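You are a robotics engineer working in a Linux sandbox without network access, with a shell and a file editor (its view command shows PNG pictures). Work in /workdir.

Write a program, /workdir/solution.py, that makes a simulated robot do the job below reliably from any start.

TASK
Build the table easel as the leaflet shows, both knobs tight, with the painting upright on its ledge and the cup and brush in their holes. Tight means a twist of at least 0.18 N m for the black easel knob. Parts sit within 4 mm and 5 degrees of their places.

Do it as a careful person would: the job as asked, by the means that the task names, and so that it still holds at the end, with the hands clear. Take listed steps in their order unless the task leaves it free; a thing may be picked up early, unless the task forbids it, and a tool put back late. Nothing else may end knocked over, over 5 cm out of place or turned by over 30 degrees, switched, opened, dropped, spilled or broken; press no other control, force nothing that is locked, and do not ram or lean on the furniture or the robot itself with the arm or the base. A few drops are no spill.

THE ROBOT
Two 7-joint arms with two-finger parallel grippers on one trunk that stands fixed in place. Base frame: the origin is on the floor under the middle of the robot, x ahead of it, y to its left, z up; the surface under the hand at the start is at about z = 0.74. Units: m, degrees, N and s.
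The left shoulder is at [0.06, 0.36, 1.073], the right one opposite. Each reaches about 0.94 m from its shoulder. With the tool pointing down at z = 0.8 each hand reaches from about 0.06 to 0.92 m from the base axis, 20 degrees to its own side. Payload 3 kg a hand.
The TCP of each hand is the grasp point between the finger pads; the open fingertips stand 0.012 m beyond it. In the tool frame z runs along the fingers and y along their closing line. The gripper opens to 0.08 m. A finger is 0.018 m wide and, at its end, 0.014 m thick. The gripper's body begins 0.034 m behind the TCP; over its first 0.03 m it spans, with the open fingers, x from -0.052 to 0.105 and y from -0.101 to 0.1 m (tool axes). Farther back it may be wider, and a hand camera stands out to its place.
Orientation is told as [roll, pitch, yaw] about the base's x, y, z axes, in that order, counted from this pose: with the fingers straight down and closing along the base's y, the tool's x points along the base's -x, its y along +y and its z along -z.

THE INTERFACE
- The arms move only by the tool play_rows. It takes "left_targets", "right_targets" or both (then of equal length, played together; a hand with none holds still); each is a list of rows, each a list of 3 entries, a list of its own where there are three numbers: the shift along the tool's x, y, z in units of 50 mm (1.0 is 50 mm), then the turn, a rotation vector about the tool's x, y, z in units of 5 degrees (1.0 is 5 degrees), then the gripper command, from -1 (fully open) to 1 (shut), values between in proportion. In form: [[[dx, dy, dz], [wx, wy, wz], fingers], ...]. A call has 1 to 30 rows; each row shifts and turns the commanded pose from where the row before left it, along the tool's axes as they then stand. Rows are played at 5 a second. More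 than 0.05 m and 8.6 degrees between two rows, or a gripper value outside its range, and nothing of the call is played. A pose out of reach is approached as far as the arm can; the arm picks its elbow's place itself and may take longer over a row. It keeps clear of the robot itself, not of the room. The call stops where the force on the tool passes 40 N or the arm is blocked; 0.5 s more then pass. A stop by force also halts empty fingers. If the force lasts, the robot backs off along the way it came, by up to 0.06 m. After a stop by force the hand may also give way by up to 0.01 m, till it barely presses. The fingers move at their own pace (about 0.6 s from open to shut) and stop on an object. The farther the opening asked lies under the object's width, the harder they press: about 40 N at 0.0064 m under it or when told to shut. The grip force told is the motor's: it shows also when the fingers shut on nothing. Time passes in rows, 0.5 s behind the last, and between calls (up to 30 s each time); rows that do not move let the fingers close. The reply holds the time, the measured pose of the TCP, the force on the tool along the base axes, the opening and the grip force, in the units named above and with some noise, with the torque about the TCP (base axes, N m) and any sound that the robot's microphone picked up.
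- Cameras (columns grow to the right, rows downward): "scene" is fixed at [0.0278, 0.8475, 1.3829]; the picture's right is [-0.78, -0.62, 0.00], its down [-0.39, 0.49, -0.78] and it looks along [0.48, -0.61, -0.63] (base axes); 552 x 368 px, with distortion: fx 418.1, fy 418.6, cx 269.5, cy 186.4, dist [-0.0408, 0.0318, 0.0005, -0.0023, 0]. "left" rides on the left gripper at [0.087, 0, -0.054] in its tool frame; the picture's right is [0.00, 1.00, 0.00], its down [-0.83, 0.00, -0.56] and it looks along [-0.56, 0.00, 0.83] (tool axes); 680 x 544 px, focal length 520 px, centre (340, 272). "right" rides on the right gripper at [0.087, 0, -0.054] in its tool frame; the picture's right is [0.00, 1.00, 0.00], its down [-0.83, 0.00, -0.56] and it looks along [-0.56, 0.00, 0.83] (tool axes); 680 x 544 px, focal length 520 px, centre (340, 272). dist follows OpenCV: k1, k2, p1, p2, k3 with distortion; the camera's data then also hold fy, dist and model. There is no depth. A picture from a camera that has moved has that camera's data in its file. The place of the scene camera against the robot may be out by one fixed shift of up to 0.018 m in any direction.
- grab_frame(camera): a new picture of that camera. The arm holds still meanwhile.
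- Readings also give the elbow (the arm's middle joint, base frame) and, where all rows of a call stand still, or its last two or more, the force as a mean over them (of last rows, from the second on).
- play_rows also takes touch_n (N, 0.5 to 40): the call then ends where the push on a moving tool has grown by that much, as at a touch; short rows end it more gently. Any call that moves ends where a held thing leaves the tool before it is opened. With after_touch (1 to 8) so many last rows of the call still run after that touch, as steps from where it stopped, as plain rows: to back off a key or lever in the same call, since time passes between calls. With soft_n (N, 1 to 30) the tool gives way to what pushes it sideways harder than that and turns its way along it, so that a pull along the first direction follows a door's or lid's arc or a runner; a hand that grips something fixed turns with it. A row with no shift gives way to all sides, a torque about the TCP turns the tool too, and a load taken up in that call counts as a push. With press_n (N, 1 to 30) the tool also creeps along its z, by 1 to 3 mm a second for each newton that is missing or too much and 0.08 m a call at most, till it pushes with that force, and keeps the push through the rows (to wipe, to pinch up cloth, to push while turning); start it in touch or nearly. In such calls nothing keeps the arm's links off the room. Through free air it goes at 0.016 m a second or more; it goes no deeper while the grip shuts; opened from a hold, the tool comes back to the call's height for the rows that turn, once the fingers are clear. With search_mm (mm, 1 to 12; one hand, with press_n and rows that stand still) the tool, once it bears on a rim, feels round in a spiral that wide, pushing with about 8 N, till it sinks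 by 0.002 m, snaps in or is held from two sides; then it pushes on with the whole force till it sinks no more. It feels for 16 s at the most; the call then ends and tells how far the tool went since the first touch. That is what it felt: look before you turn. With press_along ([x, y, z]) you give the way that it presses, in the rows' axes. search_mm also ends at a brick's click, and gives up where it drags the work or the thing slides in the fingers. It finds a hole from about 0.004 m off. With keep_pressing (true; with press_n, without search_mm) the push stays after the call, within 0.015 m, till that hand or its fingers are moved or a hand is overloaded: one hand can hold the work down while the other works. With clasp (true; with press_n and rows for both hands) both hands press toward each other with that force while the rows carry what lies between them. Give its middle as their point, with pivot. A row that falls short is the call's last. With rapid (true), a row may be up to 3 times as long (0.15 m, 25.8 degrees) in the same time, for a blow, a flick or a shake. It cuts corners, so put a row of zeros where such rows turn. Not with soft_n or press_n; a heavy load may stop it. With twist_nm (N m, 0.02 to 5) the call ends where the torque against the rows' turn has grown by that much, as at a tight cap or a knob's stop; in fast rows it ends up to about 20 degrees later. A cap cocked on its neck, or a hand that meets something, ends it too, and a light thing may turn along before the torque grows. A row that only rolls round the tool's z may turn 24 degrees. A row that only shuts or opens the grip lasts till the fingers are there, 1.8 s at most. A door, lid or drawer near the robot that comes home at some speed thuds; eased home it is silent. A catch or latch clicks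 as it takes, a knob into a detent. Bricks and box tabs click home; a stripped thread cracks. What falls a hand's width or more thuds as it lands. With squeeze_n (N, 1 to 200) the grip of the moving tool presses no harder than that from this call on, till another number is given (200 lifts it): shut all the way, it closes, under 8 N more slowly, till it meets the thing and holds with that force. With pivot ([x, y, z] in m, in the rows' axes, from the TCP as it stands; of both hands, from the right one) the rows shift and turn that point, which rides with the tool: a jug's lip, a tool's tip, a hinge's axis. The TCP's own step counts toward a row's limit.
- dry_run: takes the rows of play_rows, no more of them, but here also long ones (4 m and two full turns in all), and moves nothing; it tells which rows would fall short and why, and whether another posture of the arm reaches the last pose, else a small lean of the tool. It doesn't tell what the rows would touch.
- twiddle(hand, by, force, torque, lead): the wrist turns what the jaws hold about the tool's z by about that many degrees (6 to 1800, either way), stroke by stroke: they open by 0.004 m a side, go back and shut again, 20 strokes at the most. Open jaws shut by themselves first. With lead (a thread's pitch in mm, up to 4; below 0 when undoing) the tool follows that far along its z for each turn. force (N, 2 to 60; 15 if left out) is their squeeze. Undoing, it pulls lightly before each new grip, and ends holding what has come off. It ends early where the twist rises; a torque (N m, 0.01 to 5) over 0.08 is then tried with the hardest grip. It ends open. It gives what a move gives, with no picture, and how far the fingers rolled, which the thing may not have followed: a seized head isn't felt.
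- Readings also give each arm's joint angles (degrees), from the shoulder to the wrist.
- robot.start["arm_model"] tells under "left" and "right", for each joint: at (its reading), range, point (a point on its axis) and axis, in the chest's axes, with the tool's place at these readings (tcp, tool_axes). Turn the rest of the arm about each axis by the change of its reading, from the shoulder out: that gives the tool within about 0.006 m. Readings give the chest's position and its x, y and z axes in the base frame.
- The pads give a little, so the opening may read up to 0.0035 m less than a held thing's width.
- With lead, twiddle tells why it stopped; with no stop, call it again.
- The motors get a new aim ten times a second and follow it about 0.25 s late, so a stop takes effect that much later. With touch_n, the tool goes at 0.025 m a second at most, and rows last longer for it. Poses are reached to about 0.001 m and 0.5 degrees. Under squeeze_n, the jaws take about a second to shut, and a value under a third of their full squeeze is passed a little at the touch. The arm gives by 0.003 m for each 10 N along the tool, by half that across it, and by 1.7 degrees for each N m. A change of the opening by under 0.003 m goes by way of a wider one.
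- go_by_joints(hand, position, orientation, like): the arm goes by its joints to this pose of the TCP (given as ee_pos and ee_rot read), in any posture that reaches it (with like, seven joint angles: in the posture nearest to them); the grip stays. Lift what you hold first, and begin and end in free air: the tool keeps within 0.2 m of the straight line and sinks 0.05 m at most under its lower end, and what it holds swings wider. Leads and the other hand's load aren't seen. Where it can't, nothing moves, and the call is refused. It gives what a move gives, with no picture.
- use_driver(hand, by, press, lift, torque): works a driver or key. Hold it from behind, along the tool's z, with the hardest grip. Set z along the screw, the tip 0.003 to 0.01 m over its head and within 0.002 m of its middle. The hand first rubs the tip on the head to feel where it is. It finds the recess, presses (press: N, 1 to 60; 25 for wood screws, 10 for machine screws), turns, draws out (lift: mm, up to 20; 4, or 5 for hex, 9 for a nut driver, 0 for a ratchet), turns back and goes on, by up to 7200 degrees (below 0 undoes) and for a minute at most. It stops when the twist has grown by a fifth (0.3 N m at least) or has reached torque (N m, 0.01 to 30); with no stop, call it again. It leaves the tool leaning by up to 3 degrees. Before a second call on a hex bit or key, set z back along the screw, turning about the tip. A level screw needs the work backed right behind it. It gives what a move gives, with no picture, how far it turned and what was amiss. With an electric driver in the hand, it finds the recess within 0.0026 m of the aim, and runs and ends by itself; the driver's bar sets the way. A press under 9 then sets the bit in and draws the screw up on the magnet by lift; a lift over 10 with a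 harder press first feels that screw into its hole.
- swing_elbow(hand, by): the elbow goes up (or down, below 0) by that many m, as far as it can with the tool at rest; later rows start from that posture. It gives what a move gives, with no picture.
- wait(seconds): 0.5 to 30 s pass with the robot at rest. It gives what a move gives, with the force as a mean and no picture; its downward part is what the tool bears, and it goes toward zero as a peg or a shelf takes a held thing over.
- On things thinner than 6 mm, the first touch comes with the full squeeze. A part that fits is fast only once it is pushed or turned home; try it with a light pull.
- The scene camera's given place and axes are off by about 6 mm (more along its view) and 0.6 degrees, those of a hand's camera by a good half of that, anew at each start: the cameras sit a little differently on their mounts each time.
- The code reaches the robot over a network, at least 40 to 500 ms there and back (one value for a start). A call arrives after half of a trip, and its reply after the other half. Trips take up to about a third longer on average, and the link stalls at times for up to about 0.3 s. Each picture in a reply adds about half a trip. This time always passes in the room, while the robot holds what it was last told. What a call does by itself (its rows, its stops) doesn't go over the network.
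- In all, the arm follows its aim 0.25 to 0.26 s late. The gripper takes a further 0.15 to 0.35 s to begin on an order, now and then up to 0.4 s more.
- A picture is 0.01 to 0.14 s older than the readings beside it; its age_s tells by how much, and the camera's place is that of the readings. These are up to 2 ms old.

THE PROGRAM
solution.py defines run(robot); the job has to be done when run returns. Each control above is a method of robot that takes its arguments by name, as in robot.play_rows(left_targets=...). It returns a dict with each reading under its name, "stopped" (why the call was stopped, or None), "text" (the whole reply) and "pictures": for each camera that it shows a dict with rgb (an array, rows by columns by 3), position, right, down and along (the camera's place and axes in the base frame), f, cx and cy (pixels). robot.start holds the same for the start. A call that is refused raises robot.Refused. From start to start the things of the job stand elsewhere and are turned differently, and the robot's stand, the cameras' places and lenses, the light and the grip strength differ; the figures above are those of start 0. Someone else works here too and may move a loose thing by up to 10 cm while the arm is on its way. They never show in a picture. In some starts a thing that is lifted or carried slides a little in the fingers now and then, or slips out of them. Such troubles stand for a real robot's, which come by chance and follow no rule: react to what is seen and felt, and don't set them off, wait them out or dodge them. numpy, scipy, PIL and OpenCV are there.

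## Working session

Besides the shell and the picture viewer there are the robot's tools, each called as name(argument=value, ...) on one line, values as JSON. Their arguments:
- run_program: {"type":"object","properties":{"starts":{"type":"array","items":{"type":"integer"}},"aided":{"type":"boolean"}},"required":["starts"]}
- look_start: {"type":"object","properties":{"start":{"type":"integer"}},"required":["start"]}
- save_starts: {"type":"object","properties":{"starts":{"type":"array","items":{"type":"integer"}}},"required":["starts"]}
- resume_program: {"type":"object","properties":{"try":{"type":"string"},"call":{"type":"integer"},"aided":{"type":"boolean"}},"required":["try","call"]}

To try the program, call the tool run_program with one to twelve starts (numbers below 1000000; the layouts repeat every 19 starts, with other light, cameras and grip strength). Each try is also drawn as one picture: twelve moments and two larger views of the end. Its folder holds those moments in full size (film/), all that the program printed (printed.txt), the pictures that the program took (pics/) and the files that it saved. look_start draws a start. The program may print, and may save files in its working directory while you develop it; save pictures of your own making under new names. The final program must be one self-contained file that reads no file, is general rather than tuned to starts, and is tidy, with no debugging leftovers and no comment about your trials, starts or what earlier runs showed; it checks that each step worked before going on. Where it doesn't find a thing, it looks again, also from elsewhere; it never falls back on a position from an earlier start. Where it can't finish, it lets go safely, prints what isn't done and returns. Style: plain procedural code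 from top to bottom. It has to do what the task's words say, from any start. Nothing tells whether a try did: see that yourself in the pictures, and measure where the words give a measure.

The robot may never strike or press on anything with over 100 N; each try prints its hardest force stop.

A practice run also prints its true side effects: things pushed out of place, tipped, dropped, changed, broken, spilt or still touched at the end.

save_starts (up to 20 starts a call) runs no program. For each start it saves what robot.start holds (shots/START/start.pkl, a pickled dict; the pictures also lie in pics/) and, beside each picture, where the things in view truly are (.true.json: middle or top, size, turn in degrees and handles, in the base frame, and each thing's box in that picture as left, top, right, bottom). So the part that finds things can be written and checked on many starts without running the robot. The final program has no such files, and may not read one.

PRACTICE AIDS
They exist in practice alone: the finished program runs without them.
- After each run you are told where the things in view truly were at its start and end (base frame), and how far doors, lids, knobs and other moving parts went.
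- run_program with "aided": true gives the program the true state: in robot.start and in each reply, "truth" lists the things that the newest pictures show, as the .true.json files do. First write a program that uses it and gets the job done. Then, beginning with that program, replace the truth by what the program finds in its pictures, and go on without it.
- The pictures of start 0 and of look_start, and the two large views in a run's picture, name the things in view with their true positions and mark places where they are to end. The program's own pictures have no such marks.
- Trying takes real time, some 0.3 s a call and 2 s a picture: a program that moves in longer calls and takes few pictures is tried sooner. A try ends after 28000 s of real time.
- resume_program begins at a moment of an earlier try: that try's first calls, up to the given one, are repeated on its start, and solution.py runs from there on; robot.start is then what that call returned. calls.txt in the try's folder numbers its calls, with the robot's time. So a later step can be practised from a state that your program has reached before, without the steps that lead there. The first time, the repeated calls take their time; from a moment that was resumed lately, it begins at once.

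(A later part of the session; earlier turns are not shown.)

```bash
cd /workdir/dev; while pgrep -f t_plan.py >/dev/null; do sleep 3; done; cat p1.txt | cut -c1-230; cat x_a.py x_q.py; cat dbg.py
```

```text
start 0 [593. 235. -89.]
  push left [-8.49 23.51 -0.01] 0.0 6 s
  35 s
start 1 [560. 177.   1.]
  rail plac  | 4.0 l l@[20  0 15] w28 pick 1.5/t0 put 0.0/t0 | 0.0 l l@[-20   0  15] w28 pick 0.0/t0 put 0.0/t0
  31 s
start 2 [451. 138.  -5.]
  upright r  | 8.4 l 1@[  8   0 178] w24 pick 0.8/t30 put 0.4/t30 | 3.4 r 1@[  8   0 178] w24 pick 1.6/t40 put 1.4/t50
  upright l  | 8.5 l 0@[  8   0 105] w24 pick 2.2/t0 put 1.2/t0 | 2.1 l 0@[  8   0 178] w24 pick 0.9/t48 put 0.7/t42
  brace lef  | 7.4 l 0@[ 0 26 17] w10 pick 0.0/t10 put 0.2/t10 | 4.7 l 0@[ 0 26 17] w10 pick 1.3/t55 put 3.4/t55
  30 s
start 3 [546. 237. -84.]
  aside knob 0 right 2.5 [389.19 213.21] -> [340. 170. 740.]
  aside knob 1 right 2.6 [409.87 122.53] -> [340. 130. 740.]
  push left [-63.26  14.92  -0.01] 0.0 20 s
  aside rail left 6.0 [450.25 436.57] -> [700. 630. 740.]
  55 s
start 4 [581. 141. -92.]
  brace rig  | 6.9 r 0@[ 0 14 24] w10 pick 0.0/t10 put 0.4/t10 | 4.0 l 0@[ 0 33 17] w10 pick 2.2/t34 put 1.5/t34
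  30 s
start 5 [533. 145.  25.]
  upright r  | 7.3 l 0@[  8   0 105] w24 pick 0.8/t0 put 0.3/t0 | 2.7 r 0@[  8   0 178] w24 pick 1.2/t55 put 0.9/t35
  32 s
start 6 [496. 130. -87.]
  upright r  | 8.1 l 1@[  8   0 105] w24 pick 1.9/t0 put 0.0/t0 | 3.2 l 1@[  8   0 178] w24 pick 1.2/t40 put 1.5/t50
  brace rig  | 7.5 r 1@[ 0 14 24] w10 pick 0.0/t10 put 0.0/t10 | 4.9 l 1@[ 0 26 17] w10 pick 1.8/t34 put 3.1/t34
  26 s
start 7 [656. 131. -84.]
  push left [-63.21  15.13  -0.  ] 0.0 15 s
  rail plac  | 1.4 r l@[62  0 16] w28 pick 0.4/t30 put 0.4/t30
  knob righ  | 11.2 l 1@[ 4  0 17] w27 pick 6.4/t45 put 1.3/t45 | 0.0 l 1@[ 0  0 15] w27 pick 0.0/t0 put 0.0/t0
  48 s
start 8 [488. 205.   5.]
  upright r  | 7.0 l 0@[  8   0 178] w24 pick 0.6/t30 put 0.4/t30 | 3.0 r 0@[  8   0 178] w24 pick 1.8/t48 put 0.7/t42
  brace lef  | 7.8 r 0@[ 0 14 24] w10 pick 0.0/t10 put 0.0/t10 | 5.2 l 0@[ 0 33 17] w10 pick 1.7/t34 put 3.3/t34
  30 s
start 9 [593. 149. -94.]
  push left [-36.82  15.64  -0.  ] 0.0 4 s
  peg left   | 5.1 l 2@[ 10   0 -19] w14 pick 4.0/t28 put 0.6/t40
  40 s
def steps(goals):
    for goal in goals:
        if not take_step(goal): print('GAVE UP',goal); return
quiet()
import pickle
import warnings; warnings.simplefilter("ignore")
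np.set_printoptions(precision=2,suppress=True,linewidth=200)
def load(f):
    r=pickle.load(open(f,'rb')); h=[k for k in r['pictures'] if k!='scene'][0]
    return view_from(r['pictures'][h],h,r.get('opening',0.08))
def use_start(i):
    import types
    d=pickle.load(open('/workdir/shots/%d/start.pkl'%(i%19),'rb'))
    start_up(types.SimpleNamespace(start=d))
    return d
def draw(view,parts,others=(),z=2,crop=False,pad=25,size=None,fingers=False):
    im=view['rgb'][...,::-1].astype(np.uint8)
    px=project(view,visible_edges(view,parts,others)[0])[0] if parts else np.zeros((0,2))
    x0=y0=0
    if crop and len(px):
        c=(px.min(0)+px.max(0))/2; s=int((px.max(0)-px.min(0)).max()+2*pad); s=min(s,680)
        x0,y0=int(c[0]-s/2),int(c[1]-s/2)
        im=cv2.warpAffine(im,np.float32([[1,0,-x0],[0,1,-y0]]),(s,s)); z=(size or 480)/s
    im=cv2.resize(im,None,fx=z,fy=z,interpolation=cv2.INTER_CUBIC)
    for p in px: cv2.circle(im,tuple(int(round(v*16)) for v in ((p-(x0,y0)+0.5)*z-0.5)),14,(255,255,0),-1,cv2.LINE_AA,4)
    if fingers:
        for pose,pieces,g in view['screens'][:2]+view['screens'][4:]:
            for pc in pieces:
                for a,b in pc['edges']:
                    q=(project(view,apply(pose,[a,b]))[0]-(x0,y0)+0.5)*z
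                    cv2.line(im,tuple(q[0].astype(int).tolist()),tuple(q[1].astype(int).tolist()),(255,0,255),1)
    if crop: im=cv2.resize(im,(size or 480,size or 480))
    return np.ascontiguousarray(im[::-1,::-1])
def sheet(ims,cols,out):
    ims=list(ims)
    while len(ims)%cols: ims.append(ims[0]*0)
    cv2.imwrite(out,np.vstack([np.hstack(ims[i:i+cols]) for i in range(0,len(ims),cols)]))
def p6(T):
    return np.r_[T[:3,3]*1000,Rotation.from_matrix(T[:3,:3]).as_euler('xyz',degrees=True)]
import ctypes,builtins
cv2.setNumThreads(1)
    for _f in ('scipy_openblas_set_num_threads64_','scipy_openblas_set_num_threads','openblas_set_num_threads'):
        try: getattr(ctypes.CDLL(_l),_f)(1)
        except Exception: pass
def quiet():
    def pr(*a,**k):
        if 'file' in k: return builtins.print(*a,**k)
        with open('dev.txt','a') as f: builtins.print(*a,**k,file=f)
        if a and str(a[0]).startswith(('Not done','The easel','Stopped','GAVE')): builtins.print(*a,**k)
    globals()['print']=pr
import time; DBG={'n':0,'v':0,'t0':time.time()}
def note_call(name,arguments,reply):
    DBG['n']+=1
    r=state['read']
    with open('log.txt','a') as f:
        a={k:(len(v) if k.endswith('targets') else v) for k,v in arguments.items()}
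        f.write('%d %s %s -> %s\n'%(DBG['n'],name,a,reply.get('stopped')))
        for h in HANDS:
            if h+'_targets' in arguments or arguments.get('hand')==h:
                f.write('    %s %s F%s T%s w%.1f g%.0f q%s\n'%(h,np.array(r[h+'_ee_pos'])*1000,r[h+'_ee_rot'],r[h+'_wrist_force'],r[h+'_wrist_torque'],r[h+'_grip_width']*1000,r[h+'_gripper_force'],r[h+'_joint angles']) if 0 else '    %s %s %s F%s T%s w%.1f g%.0f q%s\n'%(h,np.array(r[h+'_ee_pos'])*1000,r[h+'_ee_rot'],r[h+'_wrist_force'],r[h+'_wrist_torque'],r[h+'_grip_width']*1000,r[h+'_gripper_force'],r[h+'_joint angles']))
    with open('texts.txt','a') as f: f.write('## %d\n%s\n'%(DBG['n'],reply.get('text')))
def keep_view(view):
    DBG['v']+=1; view['id']=DBG['v']
    d={k:v for k,v in view.items() if k not in('rgb','light')}; d['rgb']=view['rgb'].astype(np.uint8); d['bracket']=state['bracket']; d['mount']=dict(state['mount']); d['call']=DBG['n']
    d['poses']=dict(state['poses']); d['held']=dict(state['held']); d['read']={k:v for k,v in state['read'].items() if k not in ('pictures','text','arm_model')}
    pickle.dump(d,open('v%03d.pkl'%DBG['v'],'wb'))
def loadv(f,mount=False):
    d=pickle.load(open(f,'rb')); d['light']=light_of(d['rgb']); state['bracket']=d['bracket']
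    if mount: state['mount']=dict(d['mount'])
    d.setdefault('size',(680,544)); d.setdefault('screens',[(d['tool']@p,FINGER,1.5*MM) for p in finger_poses(d['opening'])])
    return d
def truth_of(i):
    import json
    th={}
    for c in ['scene','left','right']:
        for t in json.load(open(f'/workdir/shots/{i%19}/pics/000_{c}.true.json'))['things']: th[(t['name'],tuple(t['centre']))]=t
    names={'easel base':'base','easel upright':'upright','easel brace':'brace','red ledge peg':'peg','easel ledge':'ledge','easel slat':'slat','easel top rail':'rail','flower painting':'painting','teal dipper':'cup','purple brush':'brush','black easel knob':'knob'}
    return [(names[t['name']],np.array(t['centre']),t['yaw'],t['tilt']) for t in th.values()]
def note_fit(views):
    for v in views:
        im=draw(v,parts_now(),z=1.5); cv2.imwrite('f%03d.jpg'%v['id'],im)
        pickle.dump({'given':v['given'],'poses':dict(state['poses']),'held':dict(state['held']),'parts':parts_now()},open('f%03d.pkl'%v['id'],'wb'))
def checkpoint(label,**extra):
    d={k:v for k,v in state.items() if k not in('robot',)}; d['read']={k:v for k,v in d['read'].items() if k!='pictures'}
    pickle.dump((d,DBG['n'],DBG['v'],extra),open('c%04d.pkl'%DBG['n'],'wb')); import time
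    print('== call %d %s t=%.0f cpu=%.0f real=%.0f rss=%d'%(DBG['n'],label,state['read']['clock'],time.process_time(),time.time()-DBG['t0'],__import__('resource').getrusage(0).ru_maxrss//1000))
def restore(robot,f):
    d,DBG['n'],DBG['v'],extra=pickle.load(open(f,'rb')); state.update(bite={h:d['read'][h+'_grip_width'] for h in HANDS},missing=set(),margin=4*MM,tried={},tight=set(),placing=None); state.update(d); state['robot']=robot; state['home']={hand: postures(hand, parked(hand)[None])[0][0] for hand in HANDS}
    return extra
def status(tag,hand):
    r=state['read']; rel=inverse(state['poses']['base'])
    print('   ',tag,p6(rel@tool(hand)@state['held'][hand][1]) if hand in state['held'] else '','F',rel[:3,:3]@r[hand+'_wrist_force'],'T',rel[:3,:3]@r[hand+'_wrist_torque'],'w%.1f'%(opening(hand)/MM),'STOP' if r.get('stopped') else '',*[l for l in r['text'].split('\n') if 'sound' in l or 'hear' in l or 'search' in l])
TN={'easel base':'base','easel upright':'upright','easel brace':'brace','red ledge peg':'peg','easel ledge':'ledge','easel slat':'slat','easel top rail':'rail','flower painting':'painting','teal dipper':'cup','purple brush':'brush','black easel knob':'knob'}
def true_state(goal):
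    tr=state['read'].get('truth')
    if not tr: return
    tr=tr['things'] if isinstance(tr,dict) else tr
    b=[t for t in tr if t['name']=='easel base']
    B=frame(np.array(b[0]['centre'])-0.013*Z,turn(Z,b[0]['yaw'])) if b else state['poses']['base']
    want=apply(PLACES[goal]['pose'],SHAPES[kind_of(goal)]['middle'])
    c=[(np.linalg.norm(apply(inverse(B),t['centre'])-want),k) for k,t in enumerate(tr) if TN.get(t['name'])==kind_of(goal)]
    if c: t=tr[min(c)[1]]; print('    TRUE',goal,(apply(inverse(B),t['centre'])-want)*1000,'yaw',wrap(t['yaw']-yaw_of(B[:3,0])),'tilt',t['tilt'],'base err',p6(inverse(B)@state['poses']['base'])[[0,1,5]])
def note_dry(hand,reply):
    DBG['n']+=1
    with open('log.txt','a') as f: f.write('%d dry %s %s\n'%(DBG['n'],hand,reply['text']))
    if 'short' in reply['text']: print('    DRY',DBG['n'],reply['text'][:170])
def tz(kind):
    tr=state['read'].get('truth') or []; tr=tr['things'] if isinstance(tr,dict) else tr
    return [(t['centre'],t['yaw'],t['tilt']) for t in tr if TN.get(t['name'])==kind]
def dev_skip(goal,skipped):
    print('GAVE UP',goal); skipped.append(goal); DBG['troubles']=[]
    for hand in list(state['held']): set_aside(hand)
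    back_off()
def load_error(hand,goal,tr):
    B=state['poses']['base']; out=[]
    for kind,p in [(kind_of(goal),load_pose(hand))]+[(kind_of(g),state['poses'][g]) for g in PLACES[goal]['on'] or ['base']]:
        m=apply(p,SHAPES[kind]['middle']); c=[(m-t['centre'])@B[:3,:3]*1000 for t in tr if TN.get(t['name'])==kind]
        e=min(c,key=np.linalg.norm) if c else np.full(3,np.nan); out.append(e if np.linalg.norm(e)<40 else np.full(3,np.nan))
    return out
def true_load(hand,goal):
    tr=state['read'].get('truth') or []; tr=tr['things'] if isinstance(tr,dict) else tr
    if tr: print('    ERR',goal,*[e.round(1) for e in load_error(hand,goal,tr)])
```

run_program(starts=[50,51,52,53,54,55,56,57,58,59,60,61], aided=true)

```text
start 50: the program ran to its end; ended at 2337 s after 1426 calls; force stops 0; side effects: none; picture: runs/046_start50/film.png
truly, at the start (base frame, m): easel base middle [0.538, 0.189, 0.753], turned -97.0 degrees; easel upright middle [0.497, 0.608, 0.762], turned 8.0 degrees; easel brace middle [0.505, -0.18, 0.77], turned -90.0 degrees; red ledge peg middle [0.424, -0.024, 0.753], turned 0.0 degrees; easel upright middle [0.501, 0.556, 0.762], turned 8.0 degrees; easel brace middle [0.505, -0.225, 0.77], turned -90.0 degrees; red ledge peg middle [0.424, -0.106, 0.753], turned -180.0 degrees; easel ledge middle [0.476, 0.426, 0.769], turned 34.0 degrees; easel slat middle [0.48, -0.065, 0.765], turned -90.0 degrees; easel slat middle [0.525, -0.065, 0.765], turned -90.0 degrees; easel slat middle [0.57, -0.065, 0.765], turned -90.0 degrees; easel top rail middle [0.367, 0.177, 0.746], turned -112.0 degrees; flower painting middle [0.62, -0.065, 0.821], turned -90.0 degrees; teal dipper middle [0.798, -0.076, 0.757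], turned -31.0 degrees; purple brush middle [0.61, -0.21, 0.823], turned -90.0 degrees; black easel knob middle [0.383, -0.223, 0.753], turned 39.0 degrees
truly, at the end (base frame, m): easel base middle [0.512, 0.196, 0.753], turned -98.0 degrees; easel upright middle [0.522, 0.109, 0.854], turned 80.0 degrees; easel brace middle [0.557, 0.104, 0.776], turned -98.0 degrees; red ledge peg middle [0.521, 0.098, 0.802], turned 175.0 degrees; easel upright middle [0.545, 0.277, 0.854], turned -98.0 degrees; easel brace middle [0.58, 0.272, 0.776], turned -98.0 degrees; red ledge peg middle [0.546, 0.288, 0.802], turned 179.0 degrees; easel ledge middle [0.521, 0.195, 0.825], turned -98.0 degrees; easel slat middle [0.534, 0.193, 0.842], turned -98.0 degrees; easel slat middle [0.533, 0.194, 0.881], turned 82.0 degrees; easel slat middle [0.533, 0.194, 0.92], turned -98.0 degrees; easel top rail middle [0.534, 0.192, 0.95], turned -98.0 degrees; flower painting middle [0.51, 0.196, 0.896], turned -98.0 degrees; teal dipper middle [0.443, 0.125, 0.773], turned -115.0 degrees; purple brush middle [0.46, 0.298, 0.823], turned -128.0 degrees; black easel knob middle [0.545, 0.279, 0.963], turned 58.0 degrees
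The easel is built.

start 51: the program ran to its end; ended at 2334 s after 1278 calls; force stops 0; side effects: none; picture: runs/046_start51/film.png
truly, at the start (base frame, m): easel base middle [0.639, 0.198, 0.753], turned 173.0 degrees; easel upright middle [0.618, 0.603, 0.762], turned 3.0 degrees; easel brace middle [0.605, -0.18, 0.77], turned -90.0 degrees; red ledge peg middle [0.524, -0.024, 0.753], turned 0.0 degrees; easel upright middle [0.616, 0.551, 0.762], turned 3.0 degrees; easel brace middle [0.605, -0.225, 0.77], turned -90.0 degrees; red ledge peg middle [0.524, -0.106, 0.753], turned -180.0 degrees; easel ledge middle [0.576, 0.465, 0.769], turned -179.0 degrees; easel slat middle [0.58, -0.065, 0.765], turned -90.0 degrees; easel slat middle [0.625, -0.065, 0.765], turned -90.0 degrees; easel slat middle [0.67, -0.065, 0.765], turned -90.0 degrees; easel top rail middle [0.606, 0.383, 0.758], turned -2.0 degrees; flower painting middle [0.72, -0.065, 0.821], turned -90.0 degrees; teal dipper middle [0.509, -0.328, 0.757], turned 111.0 degrees; purple brush middle [0.71, -0.21, 0.823], turned -90.0 degrees; black easel knob middle [0.448, 0.306, 0.747], turned 56.0 degrees
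truly, at the end (base frame, m): easel base middle [0.613, 0.23, 0.753], turned 172.0 degrees; easel upright middle [0.527, 0.22, 0.855], turned -9.0 degrees; easel upright middle [0.694, 0.197, 0.854], turned 171.0 degrees; easel ledge middle [0.612, 0.221, 0.825], turned 172.0 degrees; easel slat middle [0.611, 0.209, 0.842], turned -8.0 degrees; easel slat middle [0.611, 0.209, 0.881], turned -8.0 degrees; easel slat middle [0.611, 0.209, 0.92], turned 172.0 degrees; easel top rail middle [0.611, 0.207, 0.95], turned 172.0 degrees; flower painting middle [0.614, 0.232, 0.896], turned 172.0 degrees; teal dipper middle [0.542, 0.3, 0.773], turned 29.0 degrees; purple brush middle [0.716, 0.278, 0.823], turned 142.0 degrees; black easel knob middle [0.526, 0.22, 0.963], turned 98.0 degrees; black easel knob middle [0.696, 0.197, 0.963], turned -124.0 degrees
The easel is built.

start 52: the program ran to its end; ended at 2484 s after 1392 calls; force stops 0; side effects: none; picture: runs/046_start52/film.png
truly, at the start (base frame, m): easel base middle [0.63, 0.163, 0.753], turned 2.0 degrees; easel upright middle [0.608, 0.555, 0.762], turned 14.0 degrees; easel brace middle [0.605, -0.23, 0.77], turned -90.0 degrees; red ledge peg middle [0.524, -0.074, 0.753], turned 0.0 degrees; easel upright middle [0.614, 0.503, 0.762], turned 14.0 degrees; easel brace middle [0.605, -0.275, 0.77], turned -90.0 degrees; red ledge peg middle [0.524, -0.156, 0.753], turned -180.0 degrees; easel ledge middle [0.619, 0.426, 0.769], turned -174.0 degrees; easel slat middle [0.58, -0.115, 0.765], turned -90.0 degrees; easel slat middle [0.625, -0.115, 0.765], turned -90.0 degrees; easel slat middle [0.67, -0.115, 0.765], turned -90.0 degrees; easel top rail middle [0.628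, 0.336, 0.758], turned 6.0 degrees; flower painting middle [0.72, -0.115, 0.821], turned -90.0 degrees; teal dipper middle [0.459, -0.202, 0.763], turned 103.0 degrees; purple brush middle [0.71, -0.26, 0.823], turned -90.0 degrees; black easel knob middle [0.419, 0.128, 0.747], turned -46.0 degrees
truly, at the end (base frame, m): easel base middle [0.631, 0.163, 0.753], turned 2.0 degrees; easel upright middle [0.715, 0.188, 0.854], turned -179.0 degrees; red ledge peg middle [0.726, 0.188, 0.802], turned 90.0 degrees; easel upright middle [0.545, 0.182, 0.854], turned 1.0 degrees; easel brace middle [0.63, 0.161, 0.771], turned -126.0 degrees; easel ledge middle [0.63, 0.172, 0.825], turned 2.0 degrees; easel slat middle [0.63, 0.185, 0.842], turned 2.0 degrees; easel slat middle [0.63, 0.185, 0.92], turned -178.0 degrees; easel slat middle [0.63, 0.185, 0.881], turned -178.0 degrees; easel top rail middle [0.631, 0.186, 0.95], turned -178.0 degrees; flower painting middle [0.629, 0.161, 0.896], turned 2.0 degrees; teal dipper middle [0.713, 0.108, 0.773], turned 43.0 degrees; purple brush middle [0.537, 0.097, 0.823], turned 47.0 degrees; black easel knob middle [0.716, 0.188, 0.963], turned 173.0 degrees
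GAVE UP brace right
Not done: brace right

start 53: the program ran to its end; ended at 2664 s after 1439 calls; force stops 0; side effects: none; picture: runs/046_start53/film.png
truly, at the start (base frame, m): easel base middle [0.642, 0.14, 0.753], turned -104.0 degrees; easel upright middle [0.579, 0.552, 0.762], turned 10.0 degrees; easel brace middle [0.605, -0.23, 0.77], turned -90.0 degrees; red ledge peg middle [0.524, -0.074, 0.753], turned 0.0 degrees; easel upright middle [0.579, 0.5, 0.762], turned 10.0 degrees; easel brace middle [0.605, -0.275, 0.77], turned -90.0 degrees; red ledge peg middle [0.524, -0.156, 0.753], turned -180.0 degrees; easel ledge middle [0.532, 0.417, 0.769], turned -13.0 degrees; easel slat middle [0.58, -0.115, 0.765], turned -90.0 degrees; easel slat middle [0.625, -0.115, 0.765], turned -90.0 degrees; easel slat middle [0.67, -0.115, 0.765], turned -90.0 degrees; easel top rail middle [0.575, 0.332, 0.758], turned 0.0 degrees; flower painting middle [0.72, -0.115, 0.821], turned -90.0 degrees; teal dipper middle [0.454, -0.085, 0.763], turned -123.0 degrees; purple brush middle [0.71, -0.26, 0.823], turned -90.0 degrees; black easel knob middle [0.592, -0.357, 0.747], turned -114.0 degrees
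truly, at the end (base frame, m): easel base middle [0.582, 0.148, 0.753], turned -105.0 degrees; easel upright middle [0.582, 0.06, 0.854], turned 74.0 degrees; easel brace middle [0.659, 0.215, 0.776], turned -105.0 degrees; easel upright middle [0.624, 0.225, 0.854], turned -104.0 degrees; red ledge peg middle [0.627, 0.235, 0.802], turned 168.0 degrees; easel ledge middle [0.591, 0.146, 0.825], turned -104.0 degrees; easel slat middle [0.603, 0.142, 0.842], turned -104.0 degrees; easel slat middle [0.603, 0.143, 0.881], turned 76.0 degrees; easel slat middle [0.603, 0.143, 0.92], turned 76.0 degrees; easel top rail middle [0.603, 0.141, 0.95], turned 75.0 degrees; flower painting middle [0.579, 0.148, 0.896], turned -104.0 degrees; teal dipper middle [0.505, 0.085, 0.773], turned 12.0 degrees; purple brush middle [0.546, 0.255, 0.823], turned 149.0 degrees; black easel knob middle [0.581, 0.058, 0.963], turned 96.0 degrees
The easel is built.

start 54: the program ran to its end; ended at 2521 s after 1337 calls; force stops 0; side effects: none; picture: runs/046_start54/film.png
truly, at the start (base frame, m): easel base middle [0.535, 0.18, 0.753], turned 2.0 degrees; easel upright middle [0.468, 0.595, 0.762], turned 21.0 degrees; easel brace middle [0.516, -0.182, 0.77], turned -85.0 degrees; red ledge peg middle [0.422, -0.034, 0.753], turned 5.0 degrees; easel upright middle [0.479, 0.544, 0.762], turned 21.0 degrees; easel brace middle [0.52, -0.227, 0.77], turned -85.0 degrees; red ledge peg middle [0.429, -0.115, 0.753], turned -175.0 degrees; easel ledge middle [0.494, 0.468, 0.769], turned -167.0 degrees; easel slat middle [0.481, -0.07, 0.765], turned -85.0 degrees; easel slat middle [0.526, -0.066, 0.765], turned -85.0 degrees; easel slat middle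 [0.571, -0.062, 0.765], turned -85.0 degrees; easel top rail middle [0.514, 0.38, 0.758], turned 13.0 degrees; flower painting middle [0.62, -0.058, 0.821], turned -85.0 degrees; teal dipper middle [0.618, -0.153, 0.763], turned 10.0 degrees; purple brush middle [0.623, -0.203, 0.823], turned -85.0 degrees; black easel knob middle [0.391, -0.151, 0.753], turned 109.0 degrees
truly, at the end (base frame, m): easel base middle [0.535, 0.18, 0.753], turned 2.0 degrees; easel upright middle [0.619, 0.205, 0.854], turned 180.0 degrees; easel brace middle [0.619, 0.24, 0.776], turned 2.0 degrees; easel upright middle [0.45, 0.199, 0.854], turned 1.0 degrees; easel brace middle [0.448, 0.235, 0.776], turned 2.0 degrees; red ledge peg middle [0.631, 0.205, 0.802], turned 94.0 degrees; easel ledge middle [0.534, 0.189, 0.825], turned 2.0 degrees; easel slat middle [0.534, 0.202, 0.842], turned 2.0 degrees; easel slat middle [0.534, 0.201, 0.92], turned -178.0 degrees; easel slat middle [0.534, 0.202, 0.881], turned 2.0 degrees; easel top rail middle [0.535, 0.203, 0.95], turned 2.0 degrees; flower painting middle [0.536, 0.178, 0.896], turned 2.0 degrees; teal dipper middle [0.618, 0.124, 0.773], turned -5.0 degrees; purple brush middle [0.443, 0.115, 0.823], turned -20.0 degrees; black easel knob middle [0.621, 0.204, 0.963], turned -161.0 degrees; black easel knob middle [0.448, 0.199, 0.963], turned -100.0 degrees
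The easel is built.

start 55: the program ran to its end; ended at 2204 s after 1329 calls; force stops 0; side effects: none; picture: runs/046_start55/film.png
truly, at the start (base frame, m): easel base middle [0.531, 0.146, 0.753], turned -18.0 degrees; easel upright middle [0.512, 0.554, 0.762], turned 7.0 degrees; easel brace middle [0.555, -0.23, 0.77], turned -90.0 degrees; red ledge peg middle [0.474, -0.074, 0.753], turned 0.0 degrees; easel upright middle [0.51, 0.502, 0.762], turned 7.0 degrees; easel brace middle [0.555, -0.275, 0.77], turned -90.0 degrees; red ledge peg middle [0.474, -0.156, 0.753], turned -180.0 degrees; easel ledge middle [0.504, 0.425, 0.769], turned 178.0 degrees; easel slat middle [0.53, -0.115, 0.765], turned -90.0 degrees; easel slat middle [0.575, -0.115, 0.765], turned -90.0 degrees; easel slat middle [0.62, -0.115, 0.765], turned -90.0 degrees; easel top rail middle [0.427, 0.341, 0.758], turned 6.0 degrees; flower painting middle [0.67, -0.115, 0.821], turned -90.0 degrees; teal dipper middle [0.46, -0.256, 0.763], turned 178.0 degrees; purple brush middle [0.66, -0.26, 0.823], turned -90.0 degrees; black easel knob middle [0.402, -0.109, 0.753], turned 73.0 degrees
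truly, at the end (base frame, m): easel base middle [0.531, 0.146, 0.753], turned -18.0 degrees; easel upright middle [0.618, 0.14, 0.855], turned 161.0 degrees; easel brace middle [0.469, 0.227, 0.776], turned -18.0 degrees; red ledge peg middle [0.447, 0.197, 0.802], turned 71.0 degrees; easel upright middle [0.458, 0.193, 0.854], turned -19.0 degrees; easel brace middle [0.631, 0.173, 0.776], turned -18.0 degrees; red ledge peg middle [0.629, 0.137, 0.802], turned -109.0 degrees; easel ledge middle [0.534, 0.155, 0.825], turned -18.0 degrees; easel slat middle [0.538, 0.167, 0.842], turned 162.0 degrees; easel slat middle [0.538, 0.167, 0.92], turned -18.0 degrees; easel slat middle [0.538, 0.167, 0.881], turned -18.0 degrees; easel top rail middle [0.539, 0.168, 0.95], turned 162.0 degrees; flower painting middle [0.531, 0.144, 0.895], turned -18.0 degrees; teal dipper middle [0.589, 0.065, 0.773], turned 114.0 degrees; purple brush middle [0.422, 0.116, 0.823], turned 26.0 degrees; black easel knob middle [0.456, 0.194, 0.963], turned -69.0 degrees
The easel is built.

start 56: the program ran to its end; ended at 2268 s after 1398 calls; force stops 0; side effects: none; picture: runs/046_start56/film.png
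truly, at the start (base frame, m): easel base middle [0.63, 0.248, 0.753], turned 162.0 degrees; easel upright middle [0.56, 0.655, 0.762], turned 4.0 degrees; easel brace middle [0.605, -0.13, 0.77], turned -90.0 degrees; red ledge peg middle [0.524, 0.026, 0.753], turned 0.0 degrees; easel upright middle [0.558, 0.603, 0.762], turned 4.0 degrees; easel brace middle [0.605, -0.175, 0.77], turned -90.0 degrees; red ledge peg middle [0.524, -0.056, 0.753], turned -180.0 degrees; easel ledge middle [0.54, 0.516, 0.769], turned -7.0 degrees; easel slat middle [0.58, -0.015, 0.765], turned -90.0 degrees; easel slat middle [0.625, -0.015, 0.765], turned -90.0 degrees; easel slat middle [0.67, -0.015, 0.765], turned -90.0 degrees; easel top rail middle [0.548, 0.435, 0.758], turned -2.0 degrees; flower painting middle [0.72, -0.015, 0.821], turned -90.0 degrees; teal dipper middle [0.399, -0.138, 0.757], turned 28.0 degrees; purple brush middle [0.71, -0.16, 0.823], turned -90.0 degrees; black easel knob middle [0.399, -0.04, 0.747], turned 170.0 degrees
truly, at the end (base frame, m): easel base middle [0.557, 0.232, 0.753], turned 129.0 degrees; easel upright middle [0.594, 0.152, 0.854], turned 128.0 degrees; easel brace middle [0.459, 0.262, 0.776], turned 129.0 degrees; red ledge peg middle [0.479, 0.293, 0.802], turned -150.0 degrees; easel upright middle [0.486, 0.284, 0.854], turned -53.0 degrees; easel brace middle [0.566, 0.129, 0.776], turned 129.0 degrees; easel ledge middle [0.55, 0.225, 0.825], turned 129.0 degrees; easel slat middle [0.54, 0.218, 0.842], turned -51.0 degrees; easel slat middle [0.54, 0.218, 0.881], turned -51.0 degrees; easel slat middle [0.541, 0.218, 0.92], turned -51.0 degrees; easel top rail middle [0.539, 0.217, 0.95], turned -51.0 degrees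; flower painting middle [0.558, 0.233, 0.896], turned 130.0 degrees; teal dipper middle [0.551, 0.332, 0.773], turned 95.0 degrees; purple brush middle [0.666, 0.197, 0.823], turned -171.0 degrees; black easel knob middle [0.595, 0.151, 0.963], turned 107.0 degrees; black easel knob middle [0.485, 0.286, 0.963], turned -33.0 degrees
The easel is built.

start 57: the program ran to its end; ended at 3010 s after 1562 calls; force stops 0; side effects: none; picture: runs/046_start57/film.png
truly, at the start (base frame, m): easel base middle [0.592, 0.234, 0.753], turned -89.0 degrees; easel upright middle [0.518, 0.648, 0.762], turned -1.0 degrees; easel brace middle [0.555, -0.13, 0.77], turned -90.0 degrees; red ledge peg middle [0.474, 0.026, 0.753], turned 0.0 degrees; easel upright middle [0.515, 0.596, 0.762], turned -1.0 degrees; easel brace middle [0.555, -0.175, 0.77], turned -90.0 degrees; red ledge peg middle [0.474, -0.056, 0.753], turned -180.0 degrees; easel ledge middle [0.607, 0.501, 0.768], turned -178.0 degrees; easel slat middle [0.53, -0.015, 0.765], turned -90.0 degrees; easel slat middle [0.575, -0.015, 0.765], turned -90.0 degrees; easel slat middle [0.62, -0.015, 0.765], turned -90.0 degrees; easel top rail middle [0.503, 0.428, 0.758], turned -3.0 degrees; flower painting middle [0.67, -0.015, 0.821], turned -90.0 degrees; teal dipper middle [0.466, -0.174, 0.763], turned -108.0 degrees; purple brush middle [0.66, -0.16, 0.823], turned -90.0 degrees; black easel knob middle [0.344, -0.06, 0.747], turned 90.0 degrees
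truly, at the end (base frame, m): easel base middle [0.588, 0.254, 0.753], turned -89.0 degrees; easel upright middle [0.611, 0.169, 0.854], turned 89.0 degrees; easel brace middle [0.644, 0.34, 0.776], turned -89.0 degrees; easel upright middle [0.608, 0.339, 0.854], turned -89.0 degrees; red ledge peg middle [0.608, 0.35, 0.802], turned -170.0 degrees; easel ledge middle [0.597, 0.255, 0.825], turned -89.0 degrees; easel slat middle [0.61, 0.255, 0.842], turned 91.0 degrees; easel slat middle [0.455, 0.203, 0.743], turned 73.0 degrees; easel slat middle [0.609, 0.255, 0.881], turned 91.0 degrees; easel top rail middle [0.609, 0.253, 0.95], turned -89.0 degrees; flower painting middle [0.585, 0.253, 0.896], turned -89.0 degrees; teal dipper middle [0.53, 0.173, 0.773], turned 56.0 degrees; purple brush middle [0.523, 0.347, 0.823], turned -89.0 degrees; black easel knob middle [0.611, 0.167, 0.963], turned -119.0 degrees
GAVE UP slat high
Not done: slat high

start 58: the program ran to its end; ended at 1661 s after 1032 calls; force stops 0; side effects: none; picture: runs/046_start58/film.png
truly, at the start (base frame, m): easel base middle [0.559, 0.178, 0.753], turned 1.0 degrees; easel upright middle [0.624, 0.606, 0.762], turned 10.0 degrees; easel brace middle [0.655, -0.18, 0.77], turned -90.0 degrees; red ledge peg middle [0.574, -0.024, 0.753], turned 0.0 degrees; easel upright middle [0.622, 0.554, 0.762], turned 10.0 degrees; easel brace middle [0.655, -0.225, 0.77], turned -90.0 degrees; red ledge peg middle [0.574, -0.106, 0.753], turned -180.0 degrees; easel ledge middle [0.616, 0.476, 0.769], turned 178.0 degrees; easel slat middle [0.63, -0.065, 0.765], turned -90.0 degrees; easel slat middle [0.675, -0.065, 0.765], turned -90.0 degrees; easel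 slat middle [0.72, -0.065, 0.765], turned -90.0 degrees; easel top rail middle [0.634, 0.337, 0.751], turned -2.0 degrees; flower painting middle [0.77, -0.065, 0.821], turned -90.0 degrees; teal dipper middle [0.5, -0.169, 0.763], turned 71.0 degrees; purple brush middle [0.76, -0.21, 0.823], turned -90.0 degrees; black easel knob middle [0.581, -0.242, 0.753], turned 22.0 degrees
truly, at the end (base frame, m): easel base middle [0.559, 0.178, 0.753], turned 1.0 degrees; easel upright middle [0.473, 0.199, 0.855], turned 1.0 degrees; easel brace middle [0.643, 0.236, 0.776], turned 1.0 degrees; red ledge peg middle [0.461, 0.2, 0.801], turned 91.0 degrees; easel upright middle [0.644, 0.201, 0.854], turned -179.0 degrees; easel brace middle [0.473, 0.235, 0.776], turned 1.0 degrees; easel ledge middle [0.558, 0.188, 0.824], turned 1.0 degrees; easel slat middle [0.559, 0.2, 0.842], turned 1.0 degrees; easel slat middle [0.558, 0.2, 0.92], turned 0.0 degrees; easel slat middle [0.559, 0.201, 0.881], turned 1.0 degrees; easel top rail middle [0.552, 0.294, 0.746], turned -1.0 degrees; flower painting middle [0.771, -0.065, 0.821], turned -90.0 degrees; teal dipper middle [0.501, -0.169, 0.763], turned 70.0 degrees; purple brush middle [0.761, -0.21, 0.823], turned -90.0 degrees; black easel knob middle [0.582, -0.242, 0.753], turned 23.0 degrees; black easel knob middle [0.54, -0.051, 0.753], turned 136.0 degrees
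Not done: rail placed, knob left, peg left, peg right, knob right, painting placed, brush placed, cup placed

start 59: the program ran to its end; ended at 3037 s after 1491 calls; force stops 0; side effects: none; picture: runs/046_start59/film.png
truly, at the start (base frame, m): easel base middle [0.452, 0.136, 0.753], turned -5.0 degrees; easel upright middle [0.429, 0.552, 0.762], turned 9.0 degrees; easel brace middle [0.455, -0.23, 0.77], turned -90.0 degrees; red ledge peg middle [0.374, -0.074, 0.753], turned 0.0 degrees; easel upright middle [0.429, 0.5, 0.762], turned 9.0 degrees; easel brace middle [0.455, -0.275, 0.77], turned -90.0 degrees; red ledge peg middle [0.374, -0.156, 0.753], turned -180.0 degrees; easel ledge middle [0.425, 0.423, 0.769], turned 180.0 degrees; easel slat middle [0.43, -0.115, 0.765], turned -90.0 degrees; easel slat middle [0.475, -0.115, 0.765], turned -90.0 degrees; easel slat middle [0.52, -0.115, 0.765], turned -90.0 degrees; easel top rail middle [0.343, 0.335, 0.757], turned 166.0 degrees; flower painting middle [0.57, -0.115, 0.821], turned -90.0 degrees; teal dipper middle [0.596, -0.335, 0.757], turned -106.0 degrees; purple brush middle [0.56, -0.26, 0.823], turned -90.0 degrees; black easel knob middle [0.487, -0.004, 0.75], turned 11.0 degrees
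truly, at the end (base frame, m): easel base middle [0.452, 0.136, 0.753], turned -5.0 degrees; easel upright middle [0.539, 0.15, 0.854], turned 173.0 degrees; easel brace middle [0.542, 0.185, 0.776], turned -5.0 degrees; easel upright middle [0.369, 0.166, 0.854], turned -5.0 degrees; easel brace middle [0.373, 0.201, 0.776], turned -5.0 degrees; red ledge peg middle [0.55, 0.149, 0.802], turned -99.0 degrees; easel ledge middle [0.452, 0.145, 0.825], turned -5.0 degrees; easel slat middle [0.454, 0.158, 0.842], turned -5.0 degrees; easel slat middle [0.454, 0.157, 0.92], turned 175.0 degrees; easel slat middle [0.454, 0.158, 0.881], turned 175.0 degrees; easel top rail middle [0.455, 0.158, 0.95], turned 175.0 degrees; flower painting middle [0.454, 0.134, 0.896], turned -5.0 degrees; teal dipper middle [0.527, 0.07, 0.773], turned -144.0 degrees; purple brush middle [0.351, 0.084, 0.823], turned 40.0 degrees; black easel knob middle [0.367, 0.166, 0.963], turned 12.0 degrees; black easel knob middle [0.541, 0.15, 0.963], turned 28.0 degrees
The easel is built.

start 60: the program ran to its end; ended at 2467 s after 1366 calls; force stops 0; side effects: none; picture: runs/046_start60/film.png
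truly, at the start (base frame, m): easel base middle [0.548, 0.237, 0.753], turned -84.0 degrees; easel upright middle [0.449, 0.657, 0.762], turned 30.0 degrees; easel brace middle [0.513, -0.132, 0.77], turned -88.0 degrees; red ledge peg middle [0.426, 0.02, 0.753], turned 2.0 degrees; easel upright middle [0.451, 0.605, 0.762], turned 30.0 degrees; easel brace middle [0.515, -0.177, 0.77], turned -88.0 degrees; red ledge peg middle [0.429, -0.062, 0.753], turned -178.0 degrees; easel ledge middle [0.425, 0.754, 0.762], turned 164.0 degrees; easel slat middle [0.483, -0.018, 0.765], turned -88.0 degrees; easel slat middle [0.528, -0.017, 0.765], turned -88.0 degrees; easel slat middle [0.573, -0.015, 0.765], turned -88.0 degrees; easel top rail middle [0.452, 0.437, 0.758], turned 2.0 degrees; flower painting middle [0.623, -0.013, 0.821], turned -88.0 degrees; teal dipper middle [0.45, -0.141, 0.763], turned 132.0 degrees; purple brush middle [0.619, -0.158, 0.823], turned -88.0 degrees; black easel knob middle [0.392, 0.214, 0.747], turned -18.0 degrees
truly, at the end (base frame, m): easel base middle [0.493, 0.242, 0.753], turned -85.0 degrees; easel upright middle [0.523, 0.159, 0.854], turned 94.0 degrees; easel brace middle [0.558, 0.163, 0.776], turned -85.0 degrees; easel upright middle [0.507, 0.328, 0.854], turned -86.0 degrees; easel brace middle [0.543, 0.332, 0.776], turned -85.0 degrees; red ledge peg middle [0.506, 0.34, 0.802], turned -161.0 degrees; easel ledge middle [0.503, 0.243, 0.825], turned -85.0 degrees; easel slat middle [0.515, 0.244, 0.842], turned -84.0 degrees; easel slat middle [0.515, 0.244, 0.881], turned -84.0 degrees; easel slat middle [0.515, 0.245, 0.92], turned 96.0 degrees; easel top rail middle [0.516, 0.243, 0.95], turned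 96.0 degrees; flower painting middle [0.492, 0.241, 0.896], turned -84.0 degrees; teal dipper middle [0.444, 0.157, 0.773], turned -73.0 degrees; purple brush middle [0.423, 0.33, 0.823], turned -39.0 degrees; black easel knob middle [0.523, 0.158, 0.963], turned 86.0 degrees; black easel knob middle [0.507, 0.33, 0.963], turned 12.0 degrees
The easel is built.

start 61: the program ran to its end; ended at 2823 s after 1422 calls; force stops 0; side effects: none; picture: runs/046_start61/film.png
truly, at the start (base frame, m): easel base middle [0.58, 0.141, 0.753], turned -92.0 degrees; easel upright middle [0.622, 0.546, 0.762], turned 13.0 degrees; easel brace middle [0.605, -0.23, 0.77], turned -90.0 degrees; red ledge peg middle [0.524, -0.074, 0.753], turned 0.0 degrees; easel upright middle [0.623, 0.494, 0.762], turned 13.0 degrees; easel brace middle [0.605, -0.275, 0.77], turned -90.0 degrees; red ledge peg middle [0.524, -0.156, 0.753], turned -180.0 degrees; easel ledge middle [0.546, 0.375, 0.769], turned 36.0 degrees; easel slat middle [0.58, -0.115, 0.765], turned -90.0 degrees; easel slat middle [0.625, -0.115, 0.765], turned -90.0 degrees; easel slat middle [0.67, -0.115, 0.765], turned -90.0 degrees; easel top rail middle [0.442, 0.15, 0.746], turned -95.0 degrees; flower painting middle [0.72, -0.115, 0.821], turned -90.0 degrees; teal dipper middle [0.507, -0.215, 0.763], turned 8.0 degrees; purple brush middle [0.71, -0.26, 0.823], turned -90.0 degrees; black easel knob middle [0.395, -0.24, 0.747], turned -94.0 degrees
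truly, at the end (base frame, m): easel base middle [0.581, 0.141, 0.753], turned -91.0 degrees; easel brace middle [0.641, 0.225, 0.776], turned -91.0 degrees; easel upright middle [0.605, 0.225, 0.854], turned -92.0 degrees; red ledge peg middle [0.605, 0.237, 0.802], turned -171.0 degrees; easel ledge middle [0.591, 0.141, 0.825], turned -91.0 degrees; easel slat middle [0.603, 0.141, 0.842], turned -91.0 degrees; easel slat middle [0.603, 0.141, 0.881], turned -91.0 degrees; easel slat middle [0.603, 0.141, 0.92], turned -91.0 degrees; easel top rail middle [0.602, 0.14, 0.95], turned -91.0 degrees; flower painting middle [0.579, 0.14, 0.896], turned -91.0 degrees; teal dipper middle [0.522, 0.062, 0.773], turned 172.0 degrees; purple brush middle [0.521, 0.237, 0.823], turned -46.0 degrees; black easel knob middle [0.605, 0.227, 0.963], turned -147.0 degrees; black easel knob middle [0.601, 0.054, 0.963], turned 139.0 degrees
The easel is built.
```

```bash
cd /workdir; for s in 50 51 52 53 54 55 56 57 58 59 60 61; do echo "--- $s"; grep -E "^[a-zA-Z]" runs/046_start$s/dev.txt | cut -c1-150; tail -3 runs/046_start$s/dev.txt | grep "== call" ; done
```

```text
--- 50
peg right: the peg does not go in
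The easel is built.
== call 1420 done painting placed t=2324 cpu=190 real=2028 rss=267
--- 51
The easel is built.
== call 1274 done painting placed t=2325 cpu=180 real=1981 rss=254
--- 52
brace right: the brace slipped out of the fingers
brace right: no grip suits the brace
brace right: no grip suits the brace
brace right: no grip suits the brace
brace right: no grip suits the brace
GAVE UP brace right
Not done: brace right
== call 1388 done painting placed t=2473 cpu=182 real=2075 rss=270
--- 53
knob left: the knob slipped out of the fingers
knob right: the knob is not where it was
knob right: the knob is not where it was
The easel is built.
== call 1434 done painting placed t=2652 cpu=229 real=2216 rss=274
--- 54
brace right: the brace slipped out of the fingers
brace right: the brace has slid in the fingers
The easel is built.
== call 1333 done painting placed t=2511 cpu=177 real=2075 rss=266
--- 55
The easel is built.
== call 1324 done painting placed t=2194 cpu=168 real=1927 rss=241
--- 56
peg left: the base is not where it was
The easel is built.
== call 1394 done painting placed t=2261 cpu=193 real=2006 rss=316
--- 57
slat middle: the slat slipped out of the fingers
slat high: the slat is not where it was
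slat high: the slat is not where it was
slat high: the slat is not where it was
slat high: the slat is not where it was
GAVE UP slat high
Not done: slat high
== call 1556 done painting placed t=2995 cpu=216 real=2293 rss=274
--- 58
rail placed: the rail is not where it was
rail placed: no grip suits the rail
rail placed: no grip suits the rail
rail placed: no grip suits the rail
rail placed: no grip suits the rail
Not done: rail placed, knob left, peg left, peg right, knob right, painting placed, brush placed, cup placed
== call 1027 trouble t=1650 cpu=144 real=1413 rss=266
--- 59
peg left: the peg does not go in
The easel is built.
== call 1485 done painting placed t=3021 cpu=178 real=2325 rss=261
--- 60
base: the knob is not where it was
The easel is built.
== call 1361 done painting placed t=2454 cpu=240 real=2103 rss=267
--- 61
peg left: the peg does not go in
The easel is built.
== call 1417 done painting placed t=2809 cpu=176 real=2222 rss=278
```

```bash
cd /workdir/runs; cat ../dev/show.sh; echo; grep -n -B12 -A40 "brace right: the brace slipped" 046_start52/dev.txt | cut -c1-220
```

```text
#!/bin/bash
# show.sh RUN pattern lines [width]
awk -v a="$2" '$0~a{p=1} p' /workdir/runs/$1/dev.txt | grep -v -E "^    (${5:-anchor|stroke|RESYNC|view})" | sed -E 's/ cpu=.*//; s/  +/ /g; s/ T \[[^]]*\]//' | cut -c1-${4:-150} | head -$3

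120-    look_at brace 1 0.80 [ 0.34  0.19 -0.09 -0.57  0.33 -0.39]
121-  plan 4.4 brace 1 right [  0.  26.  17. 180.   0. -90.] relay drop 0
122-    last look 0.95 [ 0.34  0.21 -0.02]
123-    pick brace 1 width 9.7 [-0.05  0.06 -0.26  0.24 -0.08 -0.13] dz 0.0 0.0
124-    put_down brace 1 [-0.55  0.12  0.46 -0.   -0.02 -0.03]
125-== call 330 relay brace right t=580 cpu=51 real=546 rss=270
126-    view 56 53 doubt 0.52
127-    view 57 52 doubt 0.18
128-    look_at brace 1 0.98 [-0.55 -0.4  -0.4  -0.45 -0.23  0.03]
129-  plan 1.8 brace 1 left [  0.  33.  17. 180.  29.  90.]  drop 0
130-    last look 0.99 [-0.41  0.3   0.21]
131-    pick brace 1 width 9.4 [-0.2   0.54  0.61 -0.1  -0.03  0.16] dz 0.0 0.0
132:brace right: the brace slipped out of the fingers
133-== call 350 trouble t=620 cpu=53 real=571 rss=270
134-    RESYNC left 0.3561881696589999 91.92334925853494
135-    swing 22 -> 7 [-0.97 -0.13  0.31  0.15 -0.3   0.09]
136-    find brace 1 0.80 [ 653.9   153.73  772.51 -109.76  -88.55  158.87] [([0.544, 0.218, 0.776], 2.0, 0), ([0.63, 0.161, 0.771], -148.0, 90)] [59, 60, 61]
137-    view 62 46 doubt 0.61
138-    view 63 45 doubt 0.18
139-    look_at brace 1 0.93 [-0.27  0.56 -0.7  -1.76 -1.01  0.63]
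140-brace right: no grip suits the brace
141-== call 371 trouble t=654 cpu=56 real=592 rss=270
142-    view 64 47 doubt 0.58
143-    view 65 46 doubt 0.16
144-    look_at brace 1 0.94 [ 0.2   0.31 -0.45 -0.28 -0.35 -0.09]
145-brace right: no grip suits the brace
146-== call 382 trouble t=675 cpu=58 real=606 rss=270
147-    anchor 66 0.93 0.89 [-0.16  0.07  0.16] [-0.5  -1.01 -3.15  0.55 -0.14  0.05]
148-    anchor 67 0.93 0.96 [-0.16  0.07  0.16] [ 0.23  0.56 -0.69  0.2   0.52  0.17]
149-    anchor 68 0.93 0.96 [-0.16  0.07  0.16] [-0.5   1.2  -1.75 -0.03 -0.39 -0.19]
150-    view 69 46 doubt 0.70
151-    view 70 45 doubt 0.19
152-    look_at brace 1 0.94 [-0.07 -0.37  0.41  0.4   0.43  0.11]
153-brace right: no grip suits the brace
154-== call 402 trouble t=712 cpu=63 real=635 rss=270
155-    anchor 71 0.93 0.90 [-0.03 -0.04  0.01] [-0.33 -0.97 -2.85  0.55 -0.14  0.09]
156-    anchor 72 0.93 0.95 [-0.03 -0.04  0.01] [ 0.41  0.7  -0.73  0.2   0.51  0.16]
157-    anchor 73 0.93 0.97 [-0.03 -0.04  0.01] [-1.2   1.32 -2.43 -0.21 -0.21 -0.16]
158-    view 74 46 doubt 0.61
159-    view 75 45 doubt 0.18
160-    look_at brace 1 0.94 [ 0.05  0.14 -0.13  0.01 -0.08 -0.03]
161-brace right: no grip suits the brace
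162-== call 422 trouble t=751 cpu=68 real=665 rss=270
163-GAVE UP brace right
164-    view 76 52 doubt 0.65
165-    swing 17 -> 5 [-0.3  -1.19 -0.07 -0.1   0.02 -0.  ]
166-    view 77 51 doubt 0.41
167-    look_at peg 1 0.90 [ 0.64 -0.68  0.18  0.01 -1.57 -1.07]
168-  plan 4.7 peg 1 left [ 10.    0.  -16.6   0.  -70.    0. ]  drop 0
169-    swing 40 -> 6 [ 0.25  1.06 -0.32  0.01  0.02  0.1 ]
170-    last look 0.87 [-0.83 -0.18 -0.27]
171-    pick peg 1 width 19.7 [ 0.14 -1.07  0.27  0.14  0.01  0.11] dz -0.2 2.0
172-    pick peg 1 width 12.6 [ 0.11  0.05 -1.46  0.14  0.01  0.11] dz -0.2 2.0
```

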